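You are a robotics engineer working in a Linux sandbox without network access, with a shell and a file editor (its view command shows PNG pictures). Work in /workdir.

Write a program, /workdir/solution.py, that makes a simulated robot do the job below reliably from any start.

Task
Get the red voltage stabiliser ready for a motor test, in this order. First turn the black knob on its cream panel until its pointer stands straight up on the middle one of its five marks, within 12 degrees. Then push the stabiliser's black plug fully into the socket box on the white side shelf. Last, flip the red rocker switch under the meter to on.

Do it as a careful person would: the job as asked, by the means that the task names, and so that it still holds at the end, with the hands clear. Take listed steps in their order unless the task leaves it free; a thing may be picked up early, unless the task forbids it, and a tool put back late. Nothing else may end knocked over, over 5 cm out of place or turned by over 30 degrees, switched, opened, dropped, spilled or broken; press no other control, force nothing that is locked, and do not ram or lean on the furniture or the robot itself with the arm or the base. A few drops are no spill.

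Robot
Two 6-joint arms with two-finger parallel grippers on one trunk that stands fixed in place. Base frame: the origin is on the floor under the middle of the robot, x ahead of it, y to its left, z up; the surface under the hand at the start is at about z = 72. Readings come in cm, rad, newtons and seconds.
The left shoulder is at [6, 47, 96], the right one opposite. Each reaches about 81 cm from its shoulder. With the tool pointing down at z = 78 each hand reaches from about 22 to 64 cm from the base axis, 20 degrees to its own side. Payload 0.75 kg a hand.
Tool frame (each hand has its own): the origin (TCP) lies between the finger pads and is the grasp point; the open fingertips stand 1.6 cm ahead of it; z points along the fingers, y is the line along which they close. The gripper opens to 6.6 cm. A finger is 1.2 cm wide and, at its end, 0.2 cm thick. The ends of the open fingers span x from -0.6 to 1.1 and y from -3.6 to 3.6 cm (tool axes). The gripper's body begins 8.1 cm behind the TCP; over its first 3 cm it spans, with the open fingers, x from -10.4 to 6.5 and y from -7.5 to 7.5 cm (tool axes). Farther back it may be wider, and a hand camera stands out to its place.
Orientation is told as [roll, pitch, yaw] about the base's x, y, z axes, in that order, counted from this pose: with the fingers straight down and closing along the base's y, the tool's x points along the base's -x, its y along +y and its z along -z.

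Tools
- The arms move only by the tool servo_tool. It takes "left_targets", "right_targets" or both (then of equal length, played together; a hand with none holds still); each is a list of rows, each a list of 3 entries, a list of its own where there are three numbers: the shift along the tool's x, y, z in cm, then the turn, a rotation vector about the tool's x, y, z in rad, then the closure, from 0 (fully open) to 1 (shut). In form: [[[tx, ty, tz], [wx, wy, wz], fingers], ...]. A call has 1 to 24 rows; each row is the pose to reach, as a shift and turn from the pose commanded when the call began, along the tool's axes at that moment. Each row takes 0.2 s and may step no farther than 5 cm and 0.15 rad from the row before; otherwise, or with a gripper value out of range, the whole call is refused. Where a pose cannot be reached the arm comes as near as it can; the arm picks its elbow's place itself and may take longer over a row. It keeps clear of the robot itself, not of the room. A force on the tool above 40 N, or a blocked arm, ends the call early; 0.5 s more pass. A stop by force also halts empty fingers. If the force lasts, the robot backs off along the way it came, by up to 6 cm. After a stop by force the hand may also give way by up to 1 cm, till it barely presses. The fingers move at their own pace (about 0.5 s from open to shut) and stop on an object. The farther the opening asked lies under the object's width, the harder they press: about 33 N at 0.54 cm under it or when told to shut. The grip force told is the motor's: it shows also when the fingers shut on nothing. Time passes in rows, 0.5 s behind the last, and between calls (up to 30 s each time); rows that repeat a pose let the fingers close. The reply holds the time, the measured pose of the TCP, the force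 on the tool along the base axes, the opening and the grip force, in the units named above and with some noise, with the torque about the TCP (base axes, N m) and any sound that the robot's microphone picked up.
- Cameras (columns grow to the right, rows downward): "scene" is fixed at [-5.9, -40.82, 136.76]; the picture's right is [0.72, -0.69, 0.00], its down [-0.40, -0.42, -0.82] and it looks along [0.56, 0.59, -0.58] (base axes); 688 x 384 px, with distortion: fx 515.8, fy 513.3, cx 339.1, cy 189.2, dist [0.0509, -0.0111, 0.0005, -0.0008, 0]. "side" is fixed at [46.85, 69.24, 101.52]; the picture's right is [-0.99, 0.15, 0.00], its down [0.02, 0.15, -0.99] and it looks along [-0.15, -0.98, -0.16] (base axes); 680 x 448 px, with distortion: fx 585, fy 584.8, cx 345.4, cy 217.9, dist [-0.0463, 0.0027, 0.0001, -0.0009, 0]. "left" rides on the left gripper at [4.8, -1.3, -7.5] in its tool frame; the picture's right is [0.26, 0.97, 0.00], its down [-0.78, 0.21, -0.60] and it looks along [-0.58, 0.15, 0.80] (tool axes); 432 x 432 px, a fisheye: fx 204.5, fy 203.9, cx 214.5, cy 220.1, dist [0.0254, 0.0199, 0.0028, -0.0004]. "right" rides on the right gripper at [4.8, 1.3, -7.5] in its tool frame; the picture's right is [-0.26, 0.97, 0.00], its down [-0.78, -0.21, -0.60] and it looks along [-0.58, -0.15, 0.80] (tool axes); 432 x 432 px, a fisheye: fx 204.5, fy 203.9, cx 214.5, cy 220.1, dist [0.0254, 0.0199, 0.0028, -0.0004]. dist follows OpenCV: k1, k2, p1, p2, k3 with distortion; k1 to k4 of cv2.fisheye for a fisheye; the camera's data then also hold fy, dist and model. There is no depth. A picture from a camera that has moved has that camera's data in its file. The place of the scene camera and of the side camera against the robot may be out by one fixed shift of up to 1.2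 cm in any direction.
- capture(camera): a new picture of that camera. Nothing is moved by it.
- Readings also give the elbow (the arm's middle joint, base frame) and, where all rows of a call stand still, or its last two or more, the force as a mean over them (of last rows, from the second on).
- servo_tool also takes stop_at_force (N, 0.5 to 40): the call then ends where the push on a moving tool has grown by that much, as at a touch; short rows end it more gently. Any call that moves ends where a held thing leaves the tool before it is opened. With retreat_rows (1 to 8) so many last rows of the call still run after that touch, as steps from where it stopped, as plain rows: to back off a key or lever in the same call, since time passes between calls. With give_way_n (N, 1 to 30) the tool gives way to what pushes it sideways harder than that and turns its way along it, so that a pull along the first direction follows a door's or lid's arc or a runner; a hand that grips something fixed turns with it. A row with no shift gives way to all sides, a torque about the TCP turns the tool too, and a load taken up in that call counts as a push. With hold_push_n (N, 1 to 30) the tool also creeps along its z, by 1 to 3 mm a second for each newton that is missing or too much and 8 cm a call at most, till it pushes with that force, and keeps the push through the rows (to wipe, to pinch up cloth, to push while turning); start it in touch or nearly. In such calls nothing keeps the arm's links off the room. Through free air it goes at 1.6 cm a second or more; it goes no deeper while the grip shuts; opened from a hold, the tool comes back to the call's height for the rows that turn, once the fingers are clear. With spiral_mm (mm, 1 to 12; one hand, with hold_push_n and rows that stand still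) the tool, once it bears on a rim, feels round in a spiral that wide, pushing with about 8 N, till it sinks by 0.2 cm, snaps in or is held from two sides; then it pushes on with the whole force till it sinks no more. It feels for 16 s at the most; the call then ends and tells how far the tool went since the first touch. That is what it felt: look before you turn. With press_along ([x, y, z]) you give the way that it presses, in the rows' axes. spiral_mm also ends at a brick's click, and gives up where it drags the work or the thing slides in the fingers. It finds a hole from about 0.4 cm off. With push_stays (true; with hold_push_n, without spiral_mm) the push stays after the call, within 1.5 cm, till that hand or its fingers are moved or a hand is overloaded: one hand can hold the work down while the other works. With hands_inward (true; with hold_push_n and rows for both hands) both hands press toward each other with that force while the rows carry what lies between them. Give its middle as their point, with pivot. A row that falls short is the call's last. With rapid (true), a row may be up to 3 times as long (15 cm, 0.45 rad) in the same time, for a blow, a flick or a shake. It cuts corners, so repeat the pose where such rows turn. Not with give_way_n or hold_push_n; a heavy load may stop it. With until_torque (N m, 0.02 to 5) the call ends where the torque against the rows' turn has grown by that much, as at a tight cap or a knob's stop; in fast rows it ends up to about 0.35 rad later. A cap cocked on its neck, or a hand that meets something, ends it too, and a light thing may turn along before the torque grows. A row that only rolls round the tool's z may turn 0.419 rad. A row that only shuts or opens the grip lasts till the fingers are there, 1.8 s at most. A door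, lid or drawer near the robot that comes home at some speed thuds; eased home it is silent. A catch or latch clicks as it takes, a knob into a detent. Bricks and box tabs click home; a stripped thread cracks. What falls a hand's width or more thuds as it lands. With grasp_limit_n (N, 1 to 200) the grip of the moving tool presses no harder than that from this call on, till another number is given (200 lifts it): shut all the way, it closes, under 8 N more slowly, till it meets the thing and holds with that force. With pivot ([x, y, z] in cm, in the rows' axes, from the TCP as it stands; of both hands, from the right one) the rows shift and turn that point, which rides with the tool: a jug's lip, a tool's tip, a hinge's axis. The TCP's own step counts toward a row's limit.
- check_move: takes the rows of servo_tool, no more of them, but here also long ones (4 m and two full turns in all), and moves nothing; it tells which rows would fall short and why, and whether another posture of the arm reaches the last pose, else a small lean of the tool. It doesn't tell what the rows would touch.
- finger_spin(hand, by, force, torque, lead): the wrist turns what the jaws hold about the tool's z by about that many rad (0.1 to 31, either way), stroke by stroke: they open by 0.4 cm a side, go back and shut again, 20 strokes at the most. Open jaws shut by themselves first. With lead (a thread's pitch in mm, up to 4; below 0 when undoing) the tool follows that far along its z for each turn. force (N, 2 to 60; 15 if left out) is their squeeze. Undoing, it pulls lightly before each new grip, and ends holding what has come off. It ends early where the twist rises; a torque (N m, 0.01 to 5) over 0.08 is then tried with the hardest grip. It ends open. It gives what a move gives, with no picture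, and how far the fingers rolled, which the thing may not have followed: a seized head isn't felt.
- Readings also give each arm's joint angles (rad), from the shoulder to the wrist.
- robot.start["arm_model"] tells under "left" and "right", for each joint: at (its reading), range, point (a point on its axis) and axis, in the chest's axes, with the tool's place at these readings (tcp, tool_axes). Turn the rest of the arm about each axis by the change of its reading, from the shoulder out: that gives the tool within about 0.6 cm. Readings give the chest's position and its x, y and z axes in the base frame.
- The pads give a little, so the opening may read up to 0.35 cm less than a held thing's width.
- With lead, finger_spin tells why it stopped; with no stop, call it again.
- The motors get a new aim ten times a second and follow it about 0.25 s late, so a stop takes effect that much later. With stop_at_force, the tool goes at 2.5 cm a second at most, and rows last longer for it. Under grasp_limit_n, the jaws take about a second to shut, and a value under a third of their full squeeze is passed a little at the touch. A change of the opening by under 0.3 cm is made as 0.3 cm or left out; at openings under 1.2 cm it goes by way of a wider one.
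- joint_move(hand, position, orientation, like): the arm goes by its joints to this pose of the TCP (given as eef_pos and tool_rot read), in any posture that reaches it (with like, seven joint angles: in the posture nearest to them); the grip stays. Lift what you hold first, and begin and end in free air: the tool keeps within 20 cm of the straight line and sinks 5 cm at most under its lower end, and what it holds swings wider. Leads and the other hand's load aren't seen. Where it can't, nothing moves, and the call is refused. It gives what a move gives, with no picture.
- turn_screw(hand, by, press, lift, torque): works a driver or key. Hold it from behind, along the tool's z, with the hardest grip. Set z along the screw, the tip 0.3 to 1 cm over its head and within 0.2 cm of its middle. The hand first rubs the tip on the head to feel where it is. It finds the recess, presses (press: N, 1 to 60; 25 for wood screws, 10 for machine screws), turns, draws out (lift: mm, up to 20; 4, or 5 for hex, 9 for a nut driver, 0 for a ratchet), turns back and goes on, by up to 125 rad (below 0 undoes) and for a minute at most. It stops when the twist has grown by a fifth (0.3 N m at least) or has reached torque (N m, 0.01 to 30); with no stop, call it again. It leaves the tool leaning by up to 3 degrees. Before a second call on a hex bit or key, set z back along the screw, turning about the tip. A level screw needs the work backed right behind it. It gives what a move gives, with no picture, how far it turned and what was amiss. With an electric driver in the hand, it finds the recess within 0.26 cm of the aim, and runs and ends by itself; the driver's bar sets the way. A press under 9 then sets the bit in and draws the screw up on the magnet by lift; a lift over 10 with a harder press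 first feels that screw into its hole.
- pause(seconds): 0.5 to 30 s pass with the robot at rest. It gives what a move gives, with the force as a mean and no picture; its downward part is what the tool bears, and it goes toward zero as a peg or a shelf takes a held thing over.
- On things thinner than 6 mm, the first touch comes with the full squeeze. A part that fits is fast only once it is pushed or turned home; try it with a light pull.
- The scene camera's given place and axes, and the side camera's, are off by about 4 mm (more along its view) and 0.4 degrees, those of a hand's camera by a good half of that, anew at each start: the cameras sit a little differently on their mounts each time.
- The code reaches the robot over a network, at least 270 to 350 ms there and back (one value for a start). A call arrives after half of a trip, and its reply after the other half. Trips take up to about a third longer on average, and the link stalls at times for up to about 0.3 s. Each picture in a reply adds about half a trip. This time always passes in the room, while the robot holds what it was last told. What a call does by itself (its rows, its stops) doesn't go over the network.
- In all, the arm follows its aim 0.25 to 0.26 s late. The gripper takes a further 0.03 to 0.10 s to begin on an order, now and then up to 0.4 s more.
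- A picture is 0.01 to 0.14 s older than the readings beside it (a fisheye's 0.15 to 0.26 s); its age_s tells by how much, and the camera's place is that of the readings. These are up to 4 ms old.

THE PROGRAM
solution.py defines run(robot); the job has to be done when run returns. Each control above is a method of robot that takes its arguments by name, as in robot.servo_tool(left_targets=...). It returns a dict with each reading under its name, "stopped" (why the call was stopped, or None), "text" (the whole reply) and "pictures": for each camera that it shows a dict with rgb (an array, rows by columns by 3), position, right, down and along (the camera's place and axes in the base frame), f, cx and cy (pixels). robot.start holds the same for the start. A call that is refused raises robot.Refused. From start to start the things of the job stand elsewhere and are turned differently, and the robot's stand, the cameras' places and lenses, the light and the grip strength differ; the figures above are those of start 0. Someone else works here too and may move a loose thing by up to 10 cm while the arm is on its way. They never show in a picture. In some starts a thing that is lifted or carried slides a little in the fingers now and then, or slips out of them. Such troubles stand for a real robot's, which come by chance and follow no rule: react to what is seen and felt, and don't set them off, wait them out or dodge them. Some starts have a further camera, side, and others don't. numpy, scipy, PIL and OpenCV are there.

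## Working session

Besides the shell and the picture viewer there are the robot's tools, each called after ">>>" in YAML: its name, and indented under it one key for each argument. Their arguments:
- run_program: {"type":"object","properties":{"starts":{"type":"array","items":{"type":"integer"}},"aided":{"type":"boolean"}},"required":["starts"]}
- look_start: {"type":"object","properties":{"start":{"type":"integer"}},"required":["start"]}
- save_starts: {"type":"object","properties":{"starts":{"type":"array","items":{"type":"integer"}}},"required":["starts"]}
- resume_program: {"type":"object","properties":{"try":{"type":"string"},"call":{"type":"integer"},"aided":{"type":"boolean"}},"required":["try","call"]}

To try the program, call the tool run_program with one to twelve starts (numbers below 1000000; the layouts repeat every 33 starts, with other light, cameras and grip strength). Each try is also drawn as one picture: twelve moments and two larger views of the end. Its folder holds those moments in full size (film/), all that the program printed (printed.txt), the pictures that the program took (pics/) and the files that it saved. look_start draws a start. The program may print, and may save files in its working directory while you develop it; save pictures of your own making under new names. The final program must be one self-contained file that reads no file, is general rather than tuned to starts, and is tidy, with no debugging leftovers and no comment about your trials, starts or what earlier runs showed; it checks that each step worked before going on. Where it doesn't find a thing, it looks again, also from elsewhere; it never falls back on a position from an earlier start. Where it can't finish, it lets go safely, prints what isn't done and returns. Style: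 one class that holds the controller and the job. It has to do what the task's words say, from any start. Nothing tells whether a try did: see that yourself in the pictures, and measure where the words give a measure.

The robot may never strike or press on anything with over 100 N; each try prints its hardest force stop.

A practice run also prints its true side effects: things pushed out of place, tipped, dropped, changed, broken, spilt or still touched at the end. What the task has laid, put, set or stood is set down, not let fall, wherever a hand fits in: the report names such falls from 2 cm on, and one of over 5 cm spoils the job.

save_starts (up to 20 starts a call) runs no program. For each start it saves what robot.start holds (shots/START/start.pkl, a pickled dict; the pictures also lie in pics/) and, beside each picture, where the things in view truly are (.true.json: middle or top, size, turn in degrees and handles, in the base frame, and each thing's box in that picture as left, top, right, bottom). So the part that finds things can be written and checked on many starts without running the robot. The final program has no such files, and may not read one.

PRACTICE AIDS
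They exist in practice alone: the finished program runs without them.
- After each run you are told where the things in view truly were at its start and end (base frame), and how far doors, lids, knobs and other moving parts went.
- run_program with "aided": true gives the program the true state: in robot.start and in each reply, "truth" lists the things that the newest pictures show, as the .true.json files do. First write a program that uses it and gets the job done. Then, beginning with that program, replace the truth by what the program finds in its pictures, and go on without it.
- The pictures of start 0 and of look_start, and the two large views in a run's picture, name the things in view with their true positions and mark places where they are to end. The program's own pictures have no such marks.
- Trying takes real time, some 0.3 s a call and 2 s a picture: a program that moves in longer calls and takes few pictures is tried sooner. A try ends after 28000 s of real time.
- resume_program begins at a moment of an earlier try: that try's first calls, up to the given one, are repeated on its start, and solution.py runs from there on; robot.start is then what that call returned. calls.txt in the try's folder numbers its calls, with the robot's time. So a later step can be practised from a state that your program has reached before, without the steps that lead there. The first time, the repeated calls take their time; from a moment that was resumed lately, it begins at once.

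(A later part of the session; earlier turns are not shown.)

```bash
cd /workdir && cat src/20_shapes* src/30_arm*
```

```text
# ---------------------------------------------------------------------------- the things
# A shape gives its outline as seen from `eye`, both in the thing's own axes.
# Panel: origin on the bench under its middle, x to the viewer's right, y up, z out of it.
# Socket: origin between its holes, x along them, z up.
# Plug: origin in the middle of its body, x along its two pins, the cord toward -y, z up.

CASE = (-10.75, 0, -29.5), (10.75, 17.2, 0)
KNOB = np.array([4.25, 7.6, 0.0])
ROCKER = np.array([-7.37, 3.69, 0.0])
ROCKER_ON = np.array([0.0, 0.8, 0.0])
LAMP = np.array([-3.76, 3.99, 0.09])
PLUG_HALF = np.array([1.7, 1.34, 1.17])
PIN_X, PIN_END, SEATED = 1.06, 2.8, 1.3
FINGERTIP = np.array([-0.13, 0.0, 1.6])
BENCH, SHELF, SOCKET_TOP, LOOSE_HEIGHT = 72.0, 69.0, 73.4, 4.3
CARRY_HEIGHT = SOCKET_TOP + PIN_END + 1.5

# Boxes in the socket's axes: the pipe beside it; its plate, its box, the shelf and the bench.
BENCH_EDGE = -10.0
PIPE = (7.1, -0.8, -9), (9.1, 1.4, 150)
FURNITURE = [((-4.2, -4.2, -5), (4.2, 4.2, 0)), ((-4.8, -4.8, -5), (4.8, 4.8, -1)),
             ((-7.3, -30, -7), (7, 30, SHELF - SOCKET_TOP)),
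             ((-150, -150, -7), (BENCH_EDGE, 30, BENCH - SOCKET_TOP))]


def rod(eye, axis, centre, radii, stations):
    """The two sides of a round rod that runs along one axis, with these radii at these stations."""
    across = [(axis + 1) % 3, (axis + 2) % 3]
    way = np.asarray(centre, float) - eye[across]
    far = np.linalg.norm(way)
    if far < 1.2 * np.max(radii):
        return np.zeros((0, 7))
    rows = np.zeros((2, len(stations), 7))
    for side, row in zip((-1, 1), rows):
        t = np.arctan2(way[1], way[0]) + side * (np.pi / 2 + np.arcsin(np.mean(radii) / far))
        row[:, axis], row[:, 6] = stations, EDGE
        row[:, across] = centre + np.outer(radii, (np.cos(t), np.sin(t)))
        row[:, 3:6] = unit(row[-1, :3] - row[0, :3])
    return rows.reshape(-1, 7)


def rounded_box(half, radii):
    """Points on the round corners of a box."""
    corner = half - radii + radii * unit([p for p in itertools.product(range(4), repeat=3) if max(p) == 3])
    return np.vstack([corner * signs for signs in itertools.product((-1, 1), repeat=3)])


def silhouette(eye, points, count):
    """The outline of the hull of these points."""
    local = apply(inv(facing(eye, -eye, (0.3, 0.5, 0.8))), points)
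    flat = local[:, :2] / local[:, 2:]
    hull = cv2.convexHull(np.float32(flat), returnPoints=False)[:, 0]
    hull = np.r_[hull, hull[0]]
    way = np.r_[0, np.cumsum(np.linalg.norm(np.diff(flat[hull], axis=0), axis=1))]
    stations = (np.arange(3 * count) + 0.5) * way[-1] / (3 * count)
    triples = np.column_stack([np.interp(stations, way, column) for column in points[hull].T]).reshape(count, 3, 3)
    return np.column_stack([triples[:, 1], unit(triples[:, 2] - triples[:, 0]), np.full(count, EDGE)])


def unhidden(eye, outline, middle, half):
    """What shows of an outline behind a box."""
    toward = outline[:, None, :3] + np.linspace(0, 5, 21)[:, None] * unit(eye - outline[:, :3])[:, None]
    return outline[(np.abs(toward - middle) - half).max(2).min(1) > 0]


def raised(eye, outline, height):
    """The outline of a boss: as it is on the viewer's side, at this height on the other."""
    rows = outline.copy()
    outward = np.column_stack([-rows[:, 4], rows[:, 3]])
    rows[((eye[:2] - rows[:, :2]) * outward).sum(1) < 0, 2] = height
    return rows


def panel_shape(eye):
    return np.vstack([
        raised(eye, frame(-5.26, 11.11, 0, 6.86, 5.69, STEP, 0.8), 0.41),
        frame(-5.26, 11.11, 0.39, 6.28, 5.11, STEP, 0.75, bright_inside=True),
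        raised(eye, frame(*ROCKER, 1.42, 2.06, STEP, 0.65), 0.55),
        ring(*LAMP, 0.54, EDGE, 8),
        raised(eye, ring(*KNOB, 1.85, STEP, 24), 1.35),
        path([(-10.49, 2, 0), (-10.49, 16.93, 0), (10.43, 16.93, 0), (10.43, 1.5, 0)], EDGE, 1.3),
        path([(-8, 0.73, 0), (10, 0.73, 0)], STEP, 1.3)])


SOCKET_PLATE = frame(0, 0, 0, 8.39, 8.39, EDGE, 0.8)
SOCKET_FACE = np.vstack([ring(0, 0, 0, 2.47, LINE, 32)] + [ring(x, 0, 0, 0.2, STEP, 8) for x in (-PIN_X, PIN_X)])


def socket_shape(eye):
    return np.vstack([raised(eye, SOCKET_PLATE, -0.16), SOCKET_FACE])


PLUG_BODY = rounded_box(PLUG_HALF, np.array([0.6, 0.6, 0.36]))
SLEEVE_END = np.array([(0.41 * np.sin(t), -3.15, 0.41 * np.cos(t), np.cos(t), 0, -np.sin(t), EDGE)
                       for t in (-0.7, -0.25, 0.25, 0.7)])


def plug_shape(eye):
    sleeve = np.vstack([rod(eye, 1, (0, 0), np.linspace(0.6, 0.41, 6), np.linspace(-1.45, -3.05, 6)), SLEEVE_END])
    pins = np.vstack([rod(eye, 2, (x, 0), 0.175, np.linspace(-1.4, -2.65, 5)) for x in (-PIN_X, PIN_X)]
                     + [(x + d, 0.15 * np.sign(eye[1]), -PIN_END, 1, 0, 0, EDGE)
                        for x in (-PIN_X, PIN_X) for d in (-0.04, 0.04)])
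    body = np.vstack([silhouette(eye, PLUG_BODY, 44), unhidden(eye, pins, 0, PLUG_HALF)])
    return np.vstack([unhidden(eye, body, (0, -2.9, 0), (0.4, 1.45, 0.4)), unhidden(eye, sleeve, 0, PLUG_HALF)])


def finger_shape(eye):
    """The open fingers, in the tool's axes."""
    lines = [[(0.86, 3.3, 1.6), (-0.13, 3.3, 1.6), (-2.53, 3.95, -5.22)],
             [(-1.71, 4.0, -5.58), (0.22, 3.49, -0.15), (1.05, 3.88, -4.3)],
             [(0.86, 3.3, 1.6), (1.85, 3.92, -3.79)], [(0.84, 3.55, 1.6), (1.91, 5.63, -3.6)],
             [(-1.71, 4.0, -5.58), (1.37, 4.04, -5.59)]]
    return np.vstack([path(np.multiply(line, (1, side, 1)), EDGE) for line in lines for side in (-1, 1)])


def finger_edges(opening):
    """Points along the fingers' edges, in the tool's axes."""
    lines = [((0.86, 0, 1.6), (1.85, 0.6, -3.8)), ((-0.13, 0, 1.6), (-2.5, 0.65, -5.2)),
             ((0.86, 0.25, 1.6), (1.9, 2.3, -3.6)), ((-0.13, 0.25, 1.6), (-1.9, 2.3, -3.6))]
    points = np.vstack([np.linspace(a, b, 12) for a, b in lines]) + (0, opening / 2, 0)
    return np.vstack([points, points * (1, -1, 1)])


def hide_fingers(view, tool, opening):
    corners = np.array([(1.1, 0.3, 1.75), (1, -0.12, 1.75), (-0.3, -0.12, 1.75), (-2.8, 0.5, -5.2),
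                        (-2.2, 0.5, -8), (2.9, 0.5, -8), (3.1, 2.4, -5.4), (2.1, 2.4, -3.6)])
    for side in (-1, 1):
        hide(view, apply(tool, (corners + (0, opening / 2, 0)) * (1, side, 1)))
    view.free[385:] = 0


def upright_panel(x, y, heading):
    out = np.array([np.cos(heading), np.sin(heading), 0])
    return facing((x, y, BENCH), out, np.cross(UP, out))


def find_case(views):
    """The panel's pose, roughly, from the red of the stabiliser's case in the pictures."""
    low, high = np.array(CASE)
    grid = (np.array(list(itertools.product(range(5), repeat=2))) + 0.5) / 5
    points, normals, areas = [], [], []
    for axis, end in ((0, 0), (0, 1), (1, 1), (2, 0), (2, 1)):
        points.append(low + np.insert(grid, axis, end, 1) * (high - low))
        normals.append(np.tile(np.eye(3)[axis] * (2 * end - 1), (len(grid), 1)))
        areas.append(np.full(len(grid), np.delete(high - low, axis).prod()))
    points, normals, areas = np.vstack(points), np.vstack(normals), np.concatenate(areas)
    is_front = normals[:, 2] > 0
    reds = []
    for view in views:
        r, g, b = np.moveaxis(cv2.GaussianBlur(view.rgb, (0, 0), 1.5), -1, 0)
        red = (r - 2 * g + b) / (r + g + b + 30)
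        red = np.clip((red - np.median(red[view.free > 0]) - 0.03) / 0.04, 0, 1) * (r > b)
        reds.append(cv2.GaussianBlur(np.float32(red - 0.25) * view.free, (0, 0), 2))

    def score(places):
        frames = np.array([upright_panel(x, y, heading) for x, y, heading in places])
        world = points @ frames[:, :3, :3].transpose(0, 2, 1) + frames[:, None, :3, 3]
        outward = normals @ frames[:, :3, :3].transpose(0, 2, 1)
        total = 0
        for view, red in zip(views, reds):
            eye = view.place[:3, 3]
            nearness = np.linalg.norm(eye - (50, 0, BENCH)) / np.linalg.norm(eye - world, axis=-1)
            shown = np.maximum((unit(eye - world) * outward).sum(-1), 0) * areas * nearness ** 2
            seen = sample(red, project(view, apply(inv(view.place), world)))
            total = total + (shown * np.where(is_front, -np.maximum(seen, 0), seen)).sum(1)
        return total

    random = np.random.default_rng(0)
    places = np.array([(x, y, np.arctan2(-y, -x) + turn * DEG) for x in range(20, 80, 4)
                       for y in range(-60, 61, 4) for turn in (-20, 0, 20)])
    for scale in (1, 0.6, 0.35, 0.2):
        best = places[score(places).argmax()]
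        places = np.vstack([best, best + scale * random.normal(size=(200, 3)) * (3, 3, 0.1)])
    return upright_panel(*best)


def scan(view, shape, stances, region, spread, keep=8):
    """Search a picture for a thing that rests in one of these stances (poses over the origin).

    `region` tells which world points come into question. Gives (fit, pose) pairs, best first.
    """
    height, (rows, columns) = stances[0][2, 3], view.free.shape
    tiles = np.array([(u, v) for v in range(24, rows, 48) for u in range(24, columns, 48)], float)
    found = []
    for pixel, point in zip(tiles, on_level(view, tiles, height)):
        u, v = np.int32(pixel)
        if region(point) and view.free[v - 24:v + 24, u - 24:u + 24].mean() > 0.25:
            found += search(view, shape, [pose(point - UP * height) @ T for T in stances], 24, 2)
    fits = []
    for _, T, pixel in sorted(found, key=lambda item: -item[0])[:2 * keep]:
        T = pose(on_level(view, pixel, height)[0], T[:3, :3])
        T, fit, shown = refine(view, shape, T, spread, reaches=(3, 2, 2, 1.5, 1.5))
        fits.append((fit * min(shown + 0.2, 1), T))
    return sorted(fits, key=lambda item: -item[0])[:keep]


def agreed(findings, chance):
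    """Rank the poses found in several pictures by how far their fits, together, beat chance."""
    ranked = []
    for fit, T in sorted(itertools.chain(*findings), key=lambda item: -item[0]):
        support = [max([other - chance for other, U in found if gap(T, U)[0] < 3.5] + [0]) for found in findings]
        ranked.append((sum(support) + 0.5 * fit, T))
    poses = []
    for _, T in sorted(ranked, key=lambda item: -item[0]):
        if all(gap(T, U)[0] > 3.5 for U in poses):
            poses.append(T)
    return poses


def pointer_angle(view, panel):
    """How far clockwise from straight up the knob points, or None where that doesn't show.

    The pointer is a white stroke on one half of a dark bar whose long edges may glint.
    """
    def ridge(across, width):
        return (1 - (across / width) ** 2 / 2) * np.exp(-(across / width) ** 2 / 4)

    face = np.array([(x, y, 2.15) for x, y in itertools.product(np.arange(-20, 21) * 0.08, repeat=2)
                     if np.hypot(x, y) < 1.6])
    pixels = project(view, apply(inv(view.place) @ panel, KNOB + face))
    if sample(view.free, pixels).mean() < 0.9:
        return None
    seen = sample(view.light, pixels)
    seen = seen - np.median(seen)
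    fits = []
    for angle, aside in itertools.product(np.arange(-110, 111, 2) * DEG, np.linspace(-0.12, 0.12, 5)):
        across, along, _ = apply(pose((aside, 0, 0), UP * angle), face).T
        parts = [ridge(across, 0.11) * np.clip((along - 0.4) / 0.3, 0, 1),
                 ridge(across - 0.29, 0.09), ridge(across + 0.29, 0.09)]
        weights, rest = nnls(np.column_stack(parts), seen)
        fits.append((seen @ seen - rest ** 2, angle, weights[0]))
    score, angle, white = max(fits)
    rival = max(other for other, turn, _ in fits if abs(turn - angle) > 25 * DEG)
    return angle if white > 1 and score > 1.3 * rival else None


def lamp_lit(view, panel):
    """Whether the pilot lamp outshines the panel round it, or None where it doesn't show."""
    seen = inv(view.place) @ panel
    lamp, beside = [project(view, apply(seen, ring(*LAMP, radius, EDGE, 16)[:, :3])) for radius in (0.25, 1.3)]
    if sample(view.free, lamp).min() < 1:
        return None
    return np.median(sample(view.rgb, lamp)[:, 0]) > 0.95 * np.median(sample(view.rgb, beside)[:, 0])


def knob_grip(panel, pitch, roll):
    """The tool's pose on the knob: pitched down, then rolled anticlockwise about the knob's axis."""
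    lean = facing((0, 0, 1.4), (0, -np.sin(pitch), -np.cos(pitch)), (0, -1, 0))
    return panel @ pose(KNOB, UP * roll) @ lean @ pose((-0.33, 0, -1))


def plug_grip(side, tilt):
    """The tool's pose in the plug's axes: across its body, leaning toward one side of its y."""
    return facing((0, 0, 0.4), (0, side * np.sin(tilt), -np.cos(tilt)), (0, -side, 0)) @ pose((-0.33, 0, -0.7))


def sleeve_grip(side, tilt, roll):
    """Like plug_grip, but on the cord's sleeve, for a plug whose body has no room beside it."""
    lean = facing((0, -2.2 if side > 0 else -2.9, 0), (0, side * np.sin(tilt), -np.cos(tilt)), (0, -side, 0))
    return pose(turn=(0, roll, 0)) @ lean @ pose((-0.36, 0, -1))


def hide_plug(view, plug):
    corners = np.array(list(itertools.product((-1, 1), repeat=3)))
    boxes = [((0, 0, 0), PLUG_HALF + 0.1), ((0, -3, 0), (0.6, 2, 0.6))]
    for middle, half in boxes + [((x, 0, -2), (0.27, 0.27, 1.05)) for x in (-PIN_X, PIN_X)]:
        pixels = project(view, apply(inv(view.place) @ plug, middle + corners * half))
        cv2.fillConvexPoly(view.free, cv2.convexHull(np.int32(np.round(pixels))), 0)


def rocker_touch(panel, pitch, turn, height):
    """The tool's pose with its shut fingertips this far out from the rocker's upper half."""
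    lean = facing((0, 0, 0), (0, -np.sin(pitch), -np.cos(pitch)), (0, -1, 0))
    return panel @ pose(ROCKER + ROCKER_ON + UP * height, (0, turn, 0)) @ lean @ pose(-FINGERTIP)


# ---------------------------------------------------------------------------- the arms
# Joints, from the shoulder out: waist, shoulder, elbow, forearm roll, wrist pitch, wrist roll.

# How far the command has to lead each joint while its angle falls (first row) or rises.
# Lifting at the shoulder takes a lead that grows with the load; it is given for an elbow 19 cm ahead.
LAG = np.array([[-3, -33, -7, -5, -8, -3], [3, 10, 10, 3, 3, 5]]) / 1000
STIFFNESS = np.array([50, 240, 350, 20, 80, 20]) * 100  # N cm per rad
STRAIGHT = 0.12  # a wrist that is bent less than this can't be steered by poses of the tool


def camera_place(pic):
    left, _, right = np.linalg.svd(np.column_stack([pic["right"], pic["down"], pic["along"]]))
    return pose(pic["position"], left @ right)


def tool_reading(readings, hand):
    turn = Rotation.from_euler("xyz", readings[hand + "_tool_rot"]).as_matrix()
    return pose(readings[hand + "_eef_pos"], turn @ TOOL_DOWN)


def describe_arm(start, hand):
    """The arm's build, and its state as the controller keeps it."""
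    model = start["arm_model"][hand]
    points, axes = np.array(model["point"]), np.array(model["axis"])
    upper, fore, tool = points[3] - points[1], points[5] - points[3], model["tcp"] - points[5]
    sign = np.sign([axes[0, 2], 1, 1, axes[4] @ fore, 1, axes[6] @ tool])
    heading = sign[0] * model["at"][0]
    aim = tool_reading(start, hand)
    return SimpleNamespace(
        hand=hand, sign=sign, shoulder=points[1] + start["chest position"],
        links=np.linalg.norm([upper, fore, tool], axis=1),
        crook=np.arctan2(upper[:2] @ (np.cos(heading), np.sin(heading)), upper[2]) - model["at"][1],
        limits=np.sort(np.delete(model["range"], 2, 0) * sign[:, None], 1),
        told_mount=inv(aim) @ camera_place(start["pictures"][hand]), mount=None,
        offset=np.zeros(6), calibrated=False, lag=LAG.copy(), aim=aim, closure=0.0, holding=0.0)


def chain(arm, q):
    """Tool poses, elbows and wrists for rows of joint angles."""
    q = np.atleast_2d(q)

    def link(length, slope):
        return length * np.column_stack([np.sin(slope) * np.cos(q[:, 0]),
                                         np.sin(slope) * np.sin(q[:, 0]), np.cos(slope)])

    elbows = arm.shoulder + link(arm.links[0], q[:, 1] + arm.crook)
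    wrists = elbows + link(arm.links[1], q[:, 1] + q[:, 2])
    turns = (Rotation.from_euler("ZY", np.column_stack([q[:, 0], q[:, 1] + q[:, 2]]))
             * Rotation.from_euler("ZYZ", q[:, 3:])).as_matrix()
    tools = np.tile(np.eye(4), (len(q), 1, 1))
    tools[:, :3, :3], tools[:, :3, 3] = turns, wrists + arm.links[2] * turns[:, :, 2]
    return tools, elbows, wrists


def forward(arm, q):
    return chain(arm, q)[0][0]


def twist(A, B):
    """The shift and turn from pose A to pose B, in A's axes."""
    step = inv(A) @ B
    return np.r_[step[:3, 3], rotvec(step)]


def point_slopes(arm, q, point):
    """How a point of the tool moves with each joint, a row for each."""
    places = (chain(arm, np.vstack([q, q + 1e-4 * np.eye(6)]))[0] @ np.r_[point, 1])[:, :3]
    return (places[1:] - places[0]) / 1e-4


def polished(arm, q, T):
    """The joint angles q, corrected a little so that they give the tool pose T."""
    tools = chain(arm, np.vstack([q, q + 1e-5 * np.eye(6)]))[0]
    weight = np.repeat([1.0, 20.0], 3)
    slopes = np.array([twist(tools[0], tool) * weight for tool in tools[1:]]) / 1e-5
    return q + np.linalg.solve(slopes @ slopes.T + 4 * np.eye(6), slopes @ (twist(tools[0], T) * weight))


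def slack(arm, q):
    """How far the joints are from their stops and the elbow from being too straight.

    A stretched arm reads its own friction as a force that is large enough to stop it.
    """
    read = q - arm.offset
    return min((read - arm.limits[:, 0]).min(), (arm.limits[:, 1] - read).min(),
               (read[2] - arm.crook - 0.6) / 2)


def postures(arm, T, margin=0.04):
    """The joint angles, with the wrist bent either way, that give the tool pose T."""
    upper, fore, tool = arm.links
    wrist = T[:3, 3] - tool * T[:3, 2] - arm.shoulder
    span = np.linalg.norm(wrist)
    if not 10 < span < upper + fore - 0.05:
        return []
    heading = np.arctan2(wrist[1], wrist[0])
    lift = np.arccos(wrist[2] / span) - np.arccos((upper ** 2 + span ** 2 - fore ** 2) / (2 * upper * span))
    bend = np.pi - np.arccos((upper ** 2 + fore ** 2 - span ** 2) / (2 * upper * fore))
    M = (pose(turn=UP * heading) @ pose(turn=(0, lift + bend, 0)))[:3, :3].T @ T[:3, :3]
    both = [np.array([heading, lift - arm.crook, bend + arm.crook,
                      np.arctan2(way * M[1, 2], way * M[0, 2]), way * np.arccos(np.clip(M[2, 2], -1, 1)),
                      np.arctan2(way * M[2, 1], -way * M[2, 0])]) for way in (1, -1)]
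    return [q for q in both if slack(arm, q) >= margin]


def follow(arm, q, poses, margin=0.0):
    """The joint angles through these poses from q on, or None if the arm can't follow them."""
    path = []
    for T in poses:
        options = [p for p in postures(arm, T, margin) if np.abs(p - q).max() < 0.7]
        if not options:
            return None
        q = options[0]
        path.append(q)


def line(A, B, step=0.7, turn=0.05):
    """Poses along the straight way from A (left out) to B."""
    count = int(max(np.divide(gap(A, B), (step, turn)))) + 1
    return [blend(A, B, (k + 1) / count) for k in range(count)]


def joint_line(arm, a, b, step=3.0, turn=0.11):
    tools = chain(arm, np.linspace(a, b, 7))[0]
    far, angle = 6 * np.max([gap(A, B) for A, B in zip(tools, tools[1:])], 0)
    count = int(max(far / step, angle / turn, np.abs(b - a).max() / 0.2)) + 1
    return np.linspace(a, b, count + 1)[1:]


def balls(arm, q, opening):
    """Spheres (centres for each row of q, radii) that fill the arm; 13 for fingers and load first."""
    finger = [(0.25, 0.1, 1.1, 0.5), (0, 0.3, -0.8, 1), (-1, 0.6, -3.3, 1.2), (1, 0.6, -3.3, 1.2),
              (-1.8, 1, -5.8, 1.4), (1.8, 1, -5.8, 1.4)]
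    hand = np.array(
        [(x, side * (opening / 2 + y), z, r) for side in (-1, 1) for x, y, z, r in finger]
        + [(1.2, 0, 2, 2) if arm.holding else (0, 0, -9, 1)]
        + [(x, y, -9.6, 1.6) for x in (-1.8, 1.8) for y in (-6.2, -3, 0, 3, 6.2)]
        + [(x, y, z, 1.5) for y in (-1.1, 1.1) for x, z in ((-9, -10.3), (-7, -9.6), (-8.6, -12.5))]
        + [(5, arm.told_mount[1, 3], -8.3, 1.7), (0, 0, -13, 3.5), (0, 0, -17, 3.3), (-5, 0, -13, 2)])
    tools, elbows, wrists = chain(arm, q)
    t = np.linspace(0, 1, 7)[:, None]
    centres = np.concatenate([hand[:, :3] @ tools[:, :3, :3].transpose(0, 2, 1) + tools[:, None, :3, 3],
                              elbows[:, None] + t * (wrists - elbows)[:, None],
                              arm.shoulder + t[3:] * (elbows - arm.shoulder)[:, None]], 1)
    return centres, np.r_[hand[:, 3], np.full(11, 3.5)]
```

```bash
cd /workdir && cat src/40_control* src/50_look*
```

```text
def gentle(arm, path, grip):
    """Whether a held plug stays low and upright along a path, so that its cord isn't pulled or wound up."""
    plugs = chain(arm, path)[0] @ inv(grip)
    upright, height = plugs[:, 2, 2], plugs[:, 2, 3]
    return upright.min() > upright[[0, -1]].min() - 0.3 and height.max() < height[[0, -1]].max() + 12


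def best_of(options):
    """Of tuples that begin with a merit, the one with the highest."""
    return max(options, key=lambda option: option[0])


def handiest(arm, start, grip, ways):
    """Of these ways (merit, first posture, detail), the best to carry the plug to from the posture `start`."""
    options = [(merit - 0.1 * np.abs(q - start).max() - 0.3 * (q[4] * start[4] < 0), q, detail)
               for merit, q, detail in ways if q is not None and gentle(arm, np.linspace(start, q, 15), grip)]
    return best_of(options + [(-np.inf, None, None)])


def aimed(target, heading, pitch, distance):
    """A tool pose that points at a target from this far, with the camera on its lower side."""
    level = np.array([np.cos(heading), np.sin(heading), 0])
    z = level * np.cos(pitch) - UP * np.sin(pitch)
    return facing(target - distance * z, z, -level - UP)


def rests(arm):
    """Tool poses, high up and near the shoulder, in which an arm is out of the way."""
    inward = -np.sign(arm.shoulder[1])
    return [aimed(arm.shoulder + (reach * np.cos(turn), inward * reach * np.sin(turn), 8), inward * turn, 75 * DEG, 0)
            for turn in (0.4, 0.7, 1.0) for reach in (23, 19)]


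def backed(T, distance):
    return T @ pose((0, 0, -distance))


def lifted(T, height):
    return pose(UP * height) @ T


def bearing(v):
    return np.arctan2(v[1], v[0])


class Job:
    """Controls the two arms and does the job with them.

    Joint angles and tool poses in here are the true ones: the readings plus the joint offsets
    that the hand cameras have shown. A step that can't be finished raises RuntimeError.
    """

    def __init__(self, robot):
        self.robot, self.now = robot, robot.start
        self.left, self.right = self.arms = [describe_arm(robot.start, hand) for hand in HANDS]
        self.panel = self.socket = self.plug = self.grip = None
        self.sightings, self.false_sockets, self.heard = [], [], []
        self.knob_set = self.latched = self.powered = False
        self.restands = self.troubles = 0

    # ------------------------------------------------------------------------ moving

    def joints(self, arm, reading=None):
        reading = tool_reading(self.now, arm.hand) if reading is None else reading
        return polished(arm, np.delete(self.now[arm.hand + "_joint angles"], 2) * arm.sign, reading) + arm.offset

    def tool(self, arm):
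        return forward(arm, self.joints(arm))

    def opening(self, arm):
        return self.now[arm.hand + "_opening"]

    def held(self, arm):
        """The pose of the plug in this hand."""
        return self.tool(arm) @ inv(self.grip)

    def take_reply(self, arm, reply, aim):
        """Keep track of the command, the sounds and the load; tells whether the move ran to its end.

        The plug snaps as it goes home and pops if it comes out again.
        """
        self.now = reply
        arm.aim = tool_reading(reply, arm.hand) if reply["stopped"] else aim
        for sound in re.findall(r"\w+", " ".join(re.findall(r"(?m)^heard(.*)", reply["text"]))):
            self.heard.append(sound)
            self.latched = {"snap": True, "pop": False}.get(sound, self.latched)
        if arm.holding and self.opening(arm) < arm.holding - 0.5:
            arm.holding, self.plug = 0, self.held(arm)
            raise RuntimeError("the plug has slipped out of the fingers")
        return not reply["stopped"]

    def send(self, arm, poses):
        """Command these poses, one a row; tells whether all of them were played."""
        steps, self.heard = [], []
        for A, B in zip([arm.aim] + poses, poses):
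            steps += line(A, B, 4.8, 0.145)
        for first in range(0, len(steps), 24):
            part = steps[first:first + 24]
            rows = [twist(arm.aim, T).reshape(2, 3).tolist() + [arm.closure] for T in part]
            if not self.take_reply(arm, self.robot.servo_tool(**{arm.hand + "_targets": rows}), part[-1]):
                return False
            if "out of reach" in self.now["text"]:
                # Where the command has ended is unknown, so set it anew.
                arm.aim = tool_reading(self.now, arm.hand)
                self.swing(arm, self.joints(arm))
                return False
        return True

    def swing(self, arm, q):
        """Go by the joints to a posture close by."""
        command = q - arm.offset + arm.lag.mean(0)
        T = forward(arm, command)
        try:
            reply = self.robot.joint_move(
                hand=arm.hand, position=T[:3, 3].tolist(), like=np.insert(command * arm.sign, 2, 0).tolist(),
                orientation=Rotation.from_matrix(T[:3, :3] @ TOOL_DOWN).as_euler("xyz").tolist())
        except self.robot.Refused:
            return False
        return self.take_reply(arm, reply, T)

    def drive(self, arm, path, free=True):
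        """Play a path of joint angles, with each joint led by the lag that its friction causes.

        In free air, what is left of the way at the end corrects the lags.
        """
        turned, way, commands = self.joints(arm), np.zeros(6), []
        for q in path:
            way = np.where(np.abs(q - turned) > 0.0015, np.sign(q - turned), way)
            turned = np.where((q - turned) * way > 0, q, turned)
            load, lag = max(arm.links[0] * np.sin(q[1] + arm.crook) + 18, 5) / 37, arm.lag.copy()
            lag[0, 1] *= load
            commands.append(q - arm.offset + lag.mean(0) + way * (lag[1] - lag[0]) / 2)
        played = self.send(arm, list(chain(arm, commands + commands[-1:] * 2)[0]))
        if played and free and load > 0.6 and not self.heard:
            short = (path[-1] - self.joints(arm)) * (0.6, 0.8, 0.6, 0.15, 0.25, 0.15)
            arm.lag = np.clip(arm.lag + short * [way < 0, way > 0], LAG - 0.02, LAG + 0.02)
        return played

    def glide(self, arm, *goals, free=True, step=0.7):
        """Move the tool along straight lines, by this far a row."""
        poses = [T for A, B in zip((self.tool(arm),) + goals, goals) for T in line(A, B, step)]
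        path = follow(arm, self.joints(arm), poses)
        if path is None:
            raise RuntimeError(f"the {arm.hand} arm can't follow a straight line")
        return self.drive(arm, path, free)

    def settle(self, arm, goal, within=0.2, point=(0, 0, 0), tries=5):
        """Go straight to a pose and correct with the big joints until a point of the tool is there."""
        self.glide(arm, goal)
        for _ in range(tries):
            q = self.joints(arm)
            miss = apply(goal, point) - apply(forward(arm, q), point)
            if np.linalg.norm(miss) < within or self.heard:
                return
            q[:3] += np.linalg.solve(point_slopes(arm, q, point)[:3].T, miss)
            self.drive(arm, [q])

    def bear(self, arm, force, goal=None):
        """Press down with this force, where the tool is or toward a pose close by; with 0 the arm stops straining.

        The soft joints are each led by as much as makes the push a straight one.
        """
        q = self.joints(arm) if goal is None else polished(arm, self.joints(arm), goal)
        self.drive(arm, [q - point_slopes(arm, q, (0, 0, 0)) @ UP * force / STIFFNESS], free=False)

    def set_fingers(self, arm, opening):
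        closure = 1 - opening / WIDE
        if closure != arm.closure:
            arm.closure = closure
            self.send(arm, [arm.aim] * 4)

    def let_go(self, arm, opening=WIDE):
        """Open the fingers this far, draw them back or else up, and open them wide."""
        tool, arm.holding = self.tool(arm), 0
        self.set_fingers(arm, opening)
        for goal in (backed(tool, 4), lifted(backed(tool, 2.5), 2), backed(tool, 2), lifted(tool, 2)):
            path = follow(arm, self.joints(arm), line(tool, goal))
            if path is not None and self.drive(arm, path):
                break
        self.set_fingers(arm, WIDE)

    def clearance(self, arm, path, reaching=False, floor=LOOSE_HEIGHT):
        """The free room round the arm at each posture.

        With `reaching`, the fingers and what they hold don't count. Up to `floor` over the bench
        there may be loose things.
        """
        centres, radii = balls(arm, path, arm.holding or WIDE * (1 - arm.closure))
        boxes = [(np.eye(4), (-20, -58, 78), (17.6, 58, 84))]
        if self.panel is not None:
            boxes += [(self.panel, *CASE), (self.panel, KNOB - (1.9, 1.9, 0), KNOB + (1.9, 1.9, 2.4))]
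        if self.socket is not None:
            boxes += [(self.socket, (-4.7, -4.7, -9), (4.7, 4.7, 0)), (self.socket, *PIPE)]
        room = np.min([box_distance(centres, *box) for box in boxes], 0)
        other = self.right if arm is self.left else self.left
        others, other_radii = balls(other, self.joints(other), WIDE)
        apart = np.linalg.norm(centres[:, :, None] - others[0], axis=-1) - other_radii - 2
        room = np.min([room, apart.min(-1), centres[..., 2] - BENCH - floor], 0) - radii
        return room[:, 13 * reaching:].min(1)

    def route(self, arm, goal):
        """A path of joint angles to `goal` that keeps its margin, or half of it, or nearly what its ends have."""
        def raised_from(q, back, up):
            path = follow(arm, q, line(forward(arm, q), lifted(backed(forward(arm, q), back), up), 2), 0.03)
            return None if path is None or back + up == 0 else path[-1]

        start = self.joints(arm)
        ends, rooms = chain(arm, [start, goal])[0], self.clearance(arm, [start, goal])
        lifts = [(0, 0), (5, 0), (3, 5), (0, 10), (6, 12)]
        ways = [(first, via, last) for via in [None] + postures(arm, rests(arm)[0])[:1]
                for first, last in sorted(itertools.product(lifts, lifts), key=np.sum)]
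        vias = (start + goal) / 2 + np.linspace(0.1, 0.6, 150)[:, None] * np.random.default_rng(0).normal(size=(150, 6))
        ways += [((4, 2), via, (4, 2)) for via in vias if slack(arm, via) > 0.05]
        for part, (first, via, last) in itertools.product((1, 0.5), ways):
            stops = [q for q in (start, raised_from(start, *first), via, raised_from(goal, *last), goal) if q is not None]
            path = np.vstack([joint_line(arm, a, b) for a, b in zip(stops, stops[1:])])
            away = np.linalg.norm(chain(arm, path)[0][:, None, :3, 3] - ends[:, :3, 3], axis=-1)
            need = np.minimum((rooms - 0.3 + 0.15 * part * away).min(1), part * self.margin(arm))
            if (self.clearance(arm, path) >= need).all():
                if not arm.holding or gentle(arm, np.vstack([start, path]), self.grip):
                    return path
        return None

    def margin(self, arm):
        """The room to keep: more while the arm's offsets aren't known."""
        return 2.5 if arm.calibrated else 4.5

    def cruise(self, arm, path):
        """Play a path in free air. Rows can't take the wrist through its straight posture, so it swings there."""
        bend = np.r_[self.joints(arm)[4], path[:, 4]] - arm.offset[4]
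        across = np.flatnonzero(bend[1:] * np.sign(bend[0]) < -STRAIGHT)
        if not len(across):
            return self.drive(arm, path)
        last = across[0]
        first = max(np.flatnonzero(bend[:last + 1] * np.sign(bend[0]) > STRAIGHT), default=0)
        if first and not self.drive(arm, path[:first]):
            return False
        if self.swing(arm, path[last]):
            return self.cruise(arm, path[min(last + 1, len(path) - 1):])
        return not self.now["stopped"] and self.drive(arm, path[first:])

    def travel(self, arm, goal):
        """Go to a posture through free air; tells whether there was a way."""
        for _ in range(3):
            path = self.route(arm, goal)
            if path is None:
                return False
            self.cruise(arm, path)
            if self.now["stopped"]:
                raise RuntimeError(f"the {arm.hand} arm met something on its way")
            if np.abs(self.joints(arm) - goal).max() < 0.3:
                return True
        return False

    def visit(self, arm, poses, room=None):
        """Go to the first of these tool poses that is in reach and has room."""
        room = self.margin(arm) - 1 if room is None else room
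        for T in poses:
            options = [q for q in postures(arm, T) if abs(q[3]) < 2.2 and abs(q[4]) > 1.5 * STRAIGHT]
            for q in sorted(options, key=lambda q: np.abs(q - self.joints(arm)).sum()):
                if self.clearance(arm, q)[0] >= room and self.travel(arm, q):
                    return True
        return False

    def park(self, arm):
        """Draw the arm back, out of the other one's way."""
        if min(gap(self.tool(arm), T)[0] for T in rests(arm)) > 3 and not self.visit(arm, rests(arm), 5):
            raise RuntimeError(f"the {arm.hand} arm has no way back")

    def approach(self, arm, goal):
        """Take an empty hand to a posture, drawing the arm back first if need be; tells whether it got there."""
        if goal is None:
            return False
        if self.travel(arm, goal):
            return True
        self.park(arm)
        return self.travel(arm, goal)

    def plan(self, arm, poses, floor=LOOSE_HEIGHT, least=0.4):
        """The best way to lead the tool through these poses with `least` room: merit and first posture."""
        options = [(-np.inf, None)]
        steps = [T for A, B in zip(poses, poses[1:]) for T in line(A, B, 2, 0.15)]
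        for q in postures(arm, poses[0]):
            path = follow(arm, q, steps, 0.05)
            if path is None:
                continue
            path = np.vstack([q, path])
            room = self.clearance(arm, path, True, floor).min()
            if room > least:
                straight_wrist = max(0.3 - np.abs(path[:, 4]).min(), 0)
                stretched = max(0.2 - min(slack(arm, p) for p in path), 0)
                merit = min(room, 2) - 8 * straight_wrist - 8 * stretched - 0.4 * np.abs(path[:, 3]).max()
                options.append((merit, q))
        return best_of(options)

    # ------------------------------------------------------------------------ looking

    def hand_view(self, arm, pic):
        q = self.joints(arm, camera_place(pic) @ inv(arm.told_mount))
        view = make_view(pic, forward(arm, q) @ arm.mount)
        view.arm, view.read = arm, q - arm.offset
        hide_fingers(view, forward(arm, q), self.opening(arm))
        return view

    def look(self, arm):
        return self.hand_view(arm, self.robot.capture(camera=arm.hand)["pictures"][arm.hand])

    def room_views(self):
        """What the fixed cameras show now."""
        pics = [self.robot.capture(camera=name)["pictures"][name]
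                for name in self.robot.start["pictures"] if name not in HANDS]
        return [make_view(pic, camera_place(pic)) for pic in pics]

    def view_from(self, arm, target, heading, turns, pitches, distances):
        """Point the hand at a target from the first of these sides that is in reach."""
        return self.visit(arm, [aimed(target, heading + turn * DEG, pitch * DEG, distance)
                                for distance in distances for turn in turns for pitch in pitches])

    def fit(self, view, shape, guess, spread, radius):
        """Find a shape near a guess: gives its pose and how well it fits."""
        T, fit, shown = locate(view, shape, guess, spread, radius)
        return T, fit * min(shown + 0.5, 1)

    def fit_mount(self, arm):
        """Find out from the open fingers in its picture where the camera sits on the hand."""
        view = make_view(self.robot.start["pictures"][arm.hand], arm.told_mount)
        shifts = itertools.product(np.linspace(-0.6, 0.6, 5), np.linspace(-0.6, 0.6, 5), (-0.4, 0, 0.4))
        fits = [refine(view, finger_shape, T, [0.25] * 3 + [0.005] * 3, np.eye(4))
                for _, T, _ in search(view, finger_shape, [pose(shift) for shift in shifts], 1, 3, 1)]
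        T, fit, _ = max(fits, key=lambda found: found[1])
        arm.mount = inv(T) @ arm.told_mount if fit > 0.55 else arm.told_mount

    def calibrate(self):
        """Fit both arms' joint offsets, and the level panel and socket, to all sightings."""
        def placed(T, change):
            return pose(T[:3, 3] + change[:3], pose(turn=UP * change[3])[:3, :3] @ T[:3, :3])

        def misses(x):
            things = {"panel": placed(self.panel, x[12:16]), "socket": placed(self.socket, x[16:])}
            rows = [x[:12] / 0.03, x[12:] / np.tile((5, 5, 5, 0.3), 2),
                    [(things["panel"][2, 3] - BENCH) / 0.3, (things["socket"][2, 3] - SOCKET_TOP) / 0.4]]
            for arm, read, name, seen in self.sightings:
                T = forward(arm, read + (x[:6] if arm is self.left else x[6:12])) @ arm.mount @ seen
                middle = pose((0, 8 * (name == "panel"), 0))
                spread = np.repeat([0.06 + 0.006 * np.linalg.norm(seen[:3, 3]), 0.012], 3)
                miss = twist(things[name] @ middle, T @ middle) / spread
                rows.append(miss / (1 + (miss / 3) ** 2) ** 0.25)
            return np.concatenate(rows)

        x = least_squares(misses, np.r_[self.left.offset, self.right.offset, np.zeros(8)]).x
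        self.left.offset, self.right.offset = x[:6], x[6:12]
        self.panel, self.socket = placed(self.panel, x[12:16]), placed(self.socket, x[16:])

    def note(self, view, name, T):
        """Take a sighting into the calibration; gives the thing's pose as this view now has it."""
        seen = inv(view.place) @ T
        self.sightings.append((view.arm, view.read, name, seen))
        self.calibrate()
        view.arm.calibrated = True
        view.place = forward(view.arm, view.read + view.arm.offset) @ view.arm.mount
        return view.place @ seen

    def sighted(self, name):
        return sum(sighting[2] == name for sighting in self.sightings)

    def forget(self, name):
        self.sightings = [sighting for sighting in self.sightings if sighting[2] != name]
        for arm in self.arms:
            arm.calibrated = any(sighting[0] is arm for sighting in self.sightings)

    def see_panel(self, arm):
        """Look at the panel from where the hand is: gives the view and the panel's pose, or None."""
        view = self.look(arm)
        if not self.sighted("panel"):
            spread, radius = (4, 2, 4, 0.08, 0.25, 0.08), 90
        elif not arm.calibrated:
            spread, radius = (2, 2, 2, 0.08, 0.08, 0.08), 60
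        else:
            spread, radius = (0.8, 0.8, 0.8, 0.04, 0.04, 0.04), 30
        T, fit = self.fit(view, panel_shape, self.panel, spread, radius)
        if fit < 0.58:
            return view, None
        if arm.calibrated and gap(T, self.panel)[0] > 2:
            self.forget("panel")  # it has been moved
            self.panel = upright_panel(*T[:2, 3], bearing(T[:3, 2]))
        return view, self.note(view, "panel", T)

    def panel_at_hand(self, arm):
        """The panel's pose as the hand sees it just before it touches a control."""
        panel = self.see_panel(arm)[1]
        if panel is None:
            raise RuntimeError("the panel isn't where it was")
        return panel

    def study_panel(self, arm):
        """Look at the panel from afar and then from nearer, from other sides if it isn't found."""
        for distance, pitches in ((17, (50, 40, 60)), (9, (40, 50, 30))):
            for turns in ((0, 15, -15, 30, -30), (25, 45, 60), (-25, -45, -60)):
                target, heading = apply(self.panel, (0, 8, 0)), bearing(-self.panel[:3, 2])
                if (self.view_from(arm, target, heading, turns, pitches, (distance, distance + 4))
                        and self.see_panel(arm)[1] is not None):
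                    break
            else:
                self.forget("panel")
                raise RuntimeError("the stabiliser's panel wasn't found")

    def read_panel(self, arm, reader, spot):
        """What `reader` makes of a spot on the panel, from where the hand is or else from other sides."""
        for side in (None, (0, 35), (15, 45), (-15, 45), (0, 55)):
            target, heading = apply(self.panel, spot), bearing(-self.panel[:3, 2])
            if side is None or self.view_from(arm, target, heading + side[0] * DEG,
                                              (0, 10, -10, 20, -20, 35, -35), side[1:], (6, 9)):
                view, panel = self.see_panel(arm)
                reading = None if panel is None else reader(view, panel)
                if reading is not None:
                    return reading
        raise RuntimeError("the panel can't be read")

    def find_socket(self, views):
        """The likeliest socket in these pictures: level, its x axis pointing away from the stabiliser."""
        def near(point):
            return np.linalg.norm(point - self.panel[:3, 3]) < 55 and 18 < point[0] < 80

        stances = [pose(UP * SOCKET_TOP, UP * turn * DEG) for turn in range(0, 180, 10)]
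        found = agreed([scan(view, socket_shape, stances, near, [1.5] * 3 + [0.05] * 3) for view in views], 0.35)
        if not found:
            raise RuntimeError("no socket is in sight")
        T = min(found, key=lambda T: sum(gap(T, U)[0] < 4 for U in self.false_sockets))
        return facing(T[:3, 3], UP, T[:3, 0] * np.sign(T[:3, 0] @ (T[:3, 3] - self.panel[:3, 3])))

    def see_socket(self, arm, view=None):
        view = view or self.look(arm)
        spread, radius = [([2] * 3 + [0.08, 0.08, 0.15], 60), ([0.6] * 3 + [0.03] * 3, 25),
                          ([0.25] * 3 + [0.01] * 3, 10)][min(self.sighted("socket"), 2)]
        T, fit = self.fit(view, socket_shape, self.socket, spread, radius)
        return self.note(view, "socket", T) if fit > 0.5 else None

    def study_socket(self, arm):
        """Look at the socket from afar and then from nearer, from other sides if it isn't found."""
        for distance in (16, 7):
            for turns in ((0, 15, -15), (25, 40), (-25, -40)):
                target = self.socket[:3, 3]
                if (self.view_from(arm, target, bearing(target - arm.shoulder), turns, (55, 48, 65),
                                   (distance, distance + 3, distance + 6))
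                        and self.see_socket(arm) is not None):
                    break
            else:
                self.forget("socket")
                self.false_sockets.append(self.socket)
                raise RuntimeError("the socket wasn't found")

    def survey(self):
        """Find the stabiliser and the socket roughly, unless a hand has seen them from close by."""
        if self.sighted("panel") and self.sighted("socket"):
            return
        if self.panel is None:
            views = [self.hand_view(self.arms[HANDS.index(name)], pic) if name in HANDS
                     else make_view(pic, camera_place(pic)) for name, pic in self.robot.start["pictures"].items()]
        else:
            views = self.room_views() + [self.look(arm) for arm in self.arms] + self.side_views()
        if not self.sighted("panel"):
            self.panel = find_case(views)
        if not self.sighted("socket"):
            self.socket = self.find_socket(views)

    def side_views(self):
        """Pictures that each hand takes from high up, ahead and to its own side."""
        views = []
        for arm in self.arms:
            for turn in (50, 20):
                heading = -np.sign(arm.shoulder[1]) * turn * DEG
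                place = arm.shoulder + (36 * np.cos(heading), 36 * np.sin(heading), 3)
                if self.view_from(arm, place, heading, (0,), (75, 65), (0, 4)):
                    views.append(self.look(arm))
            self.park(arm)
        return views
```

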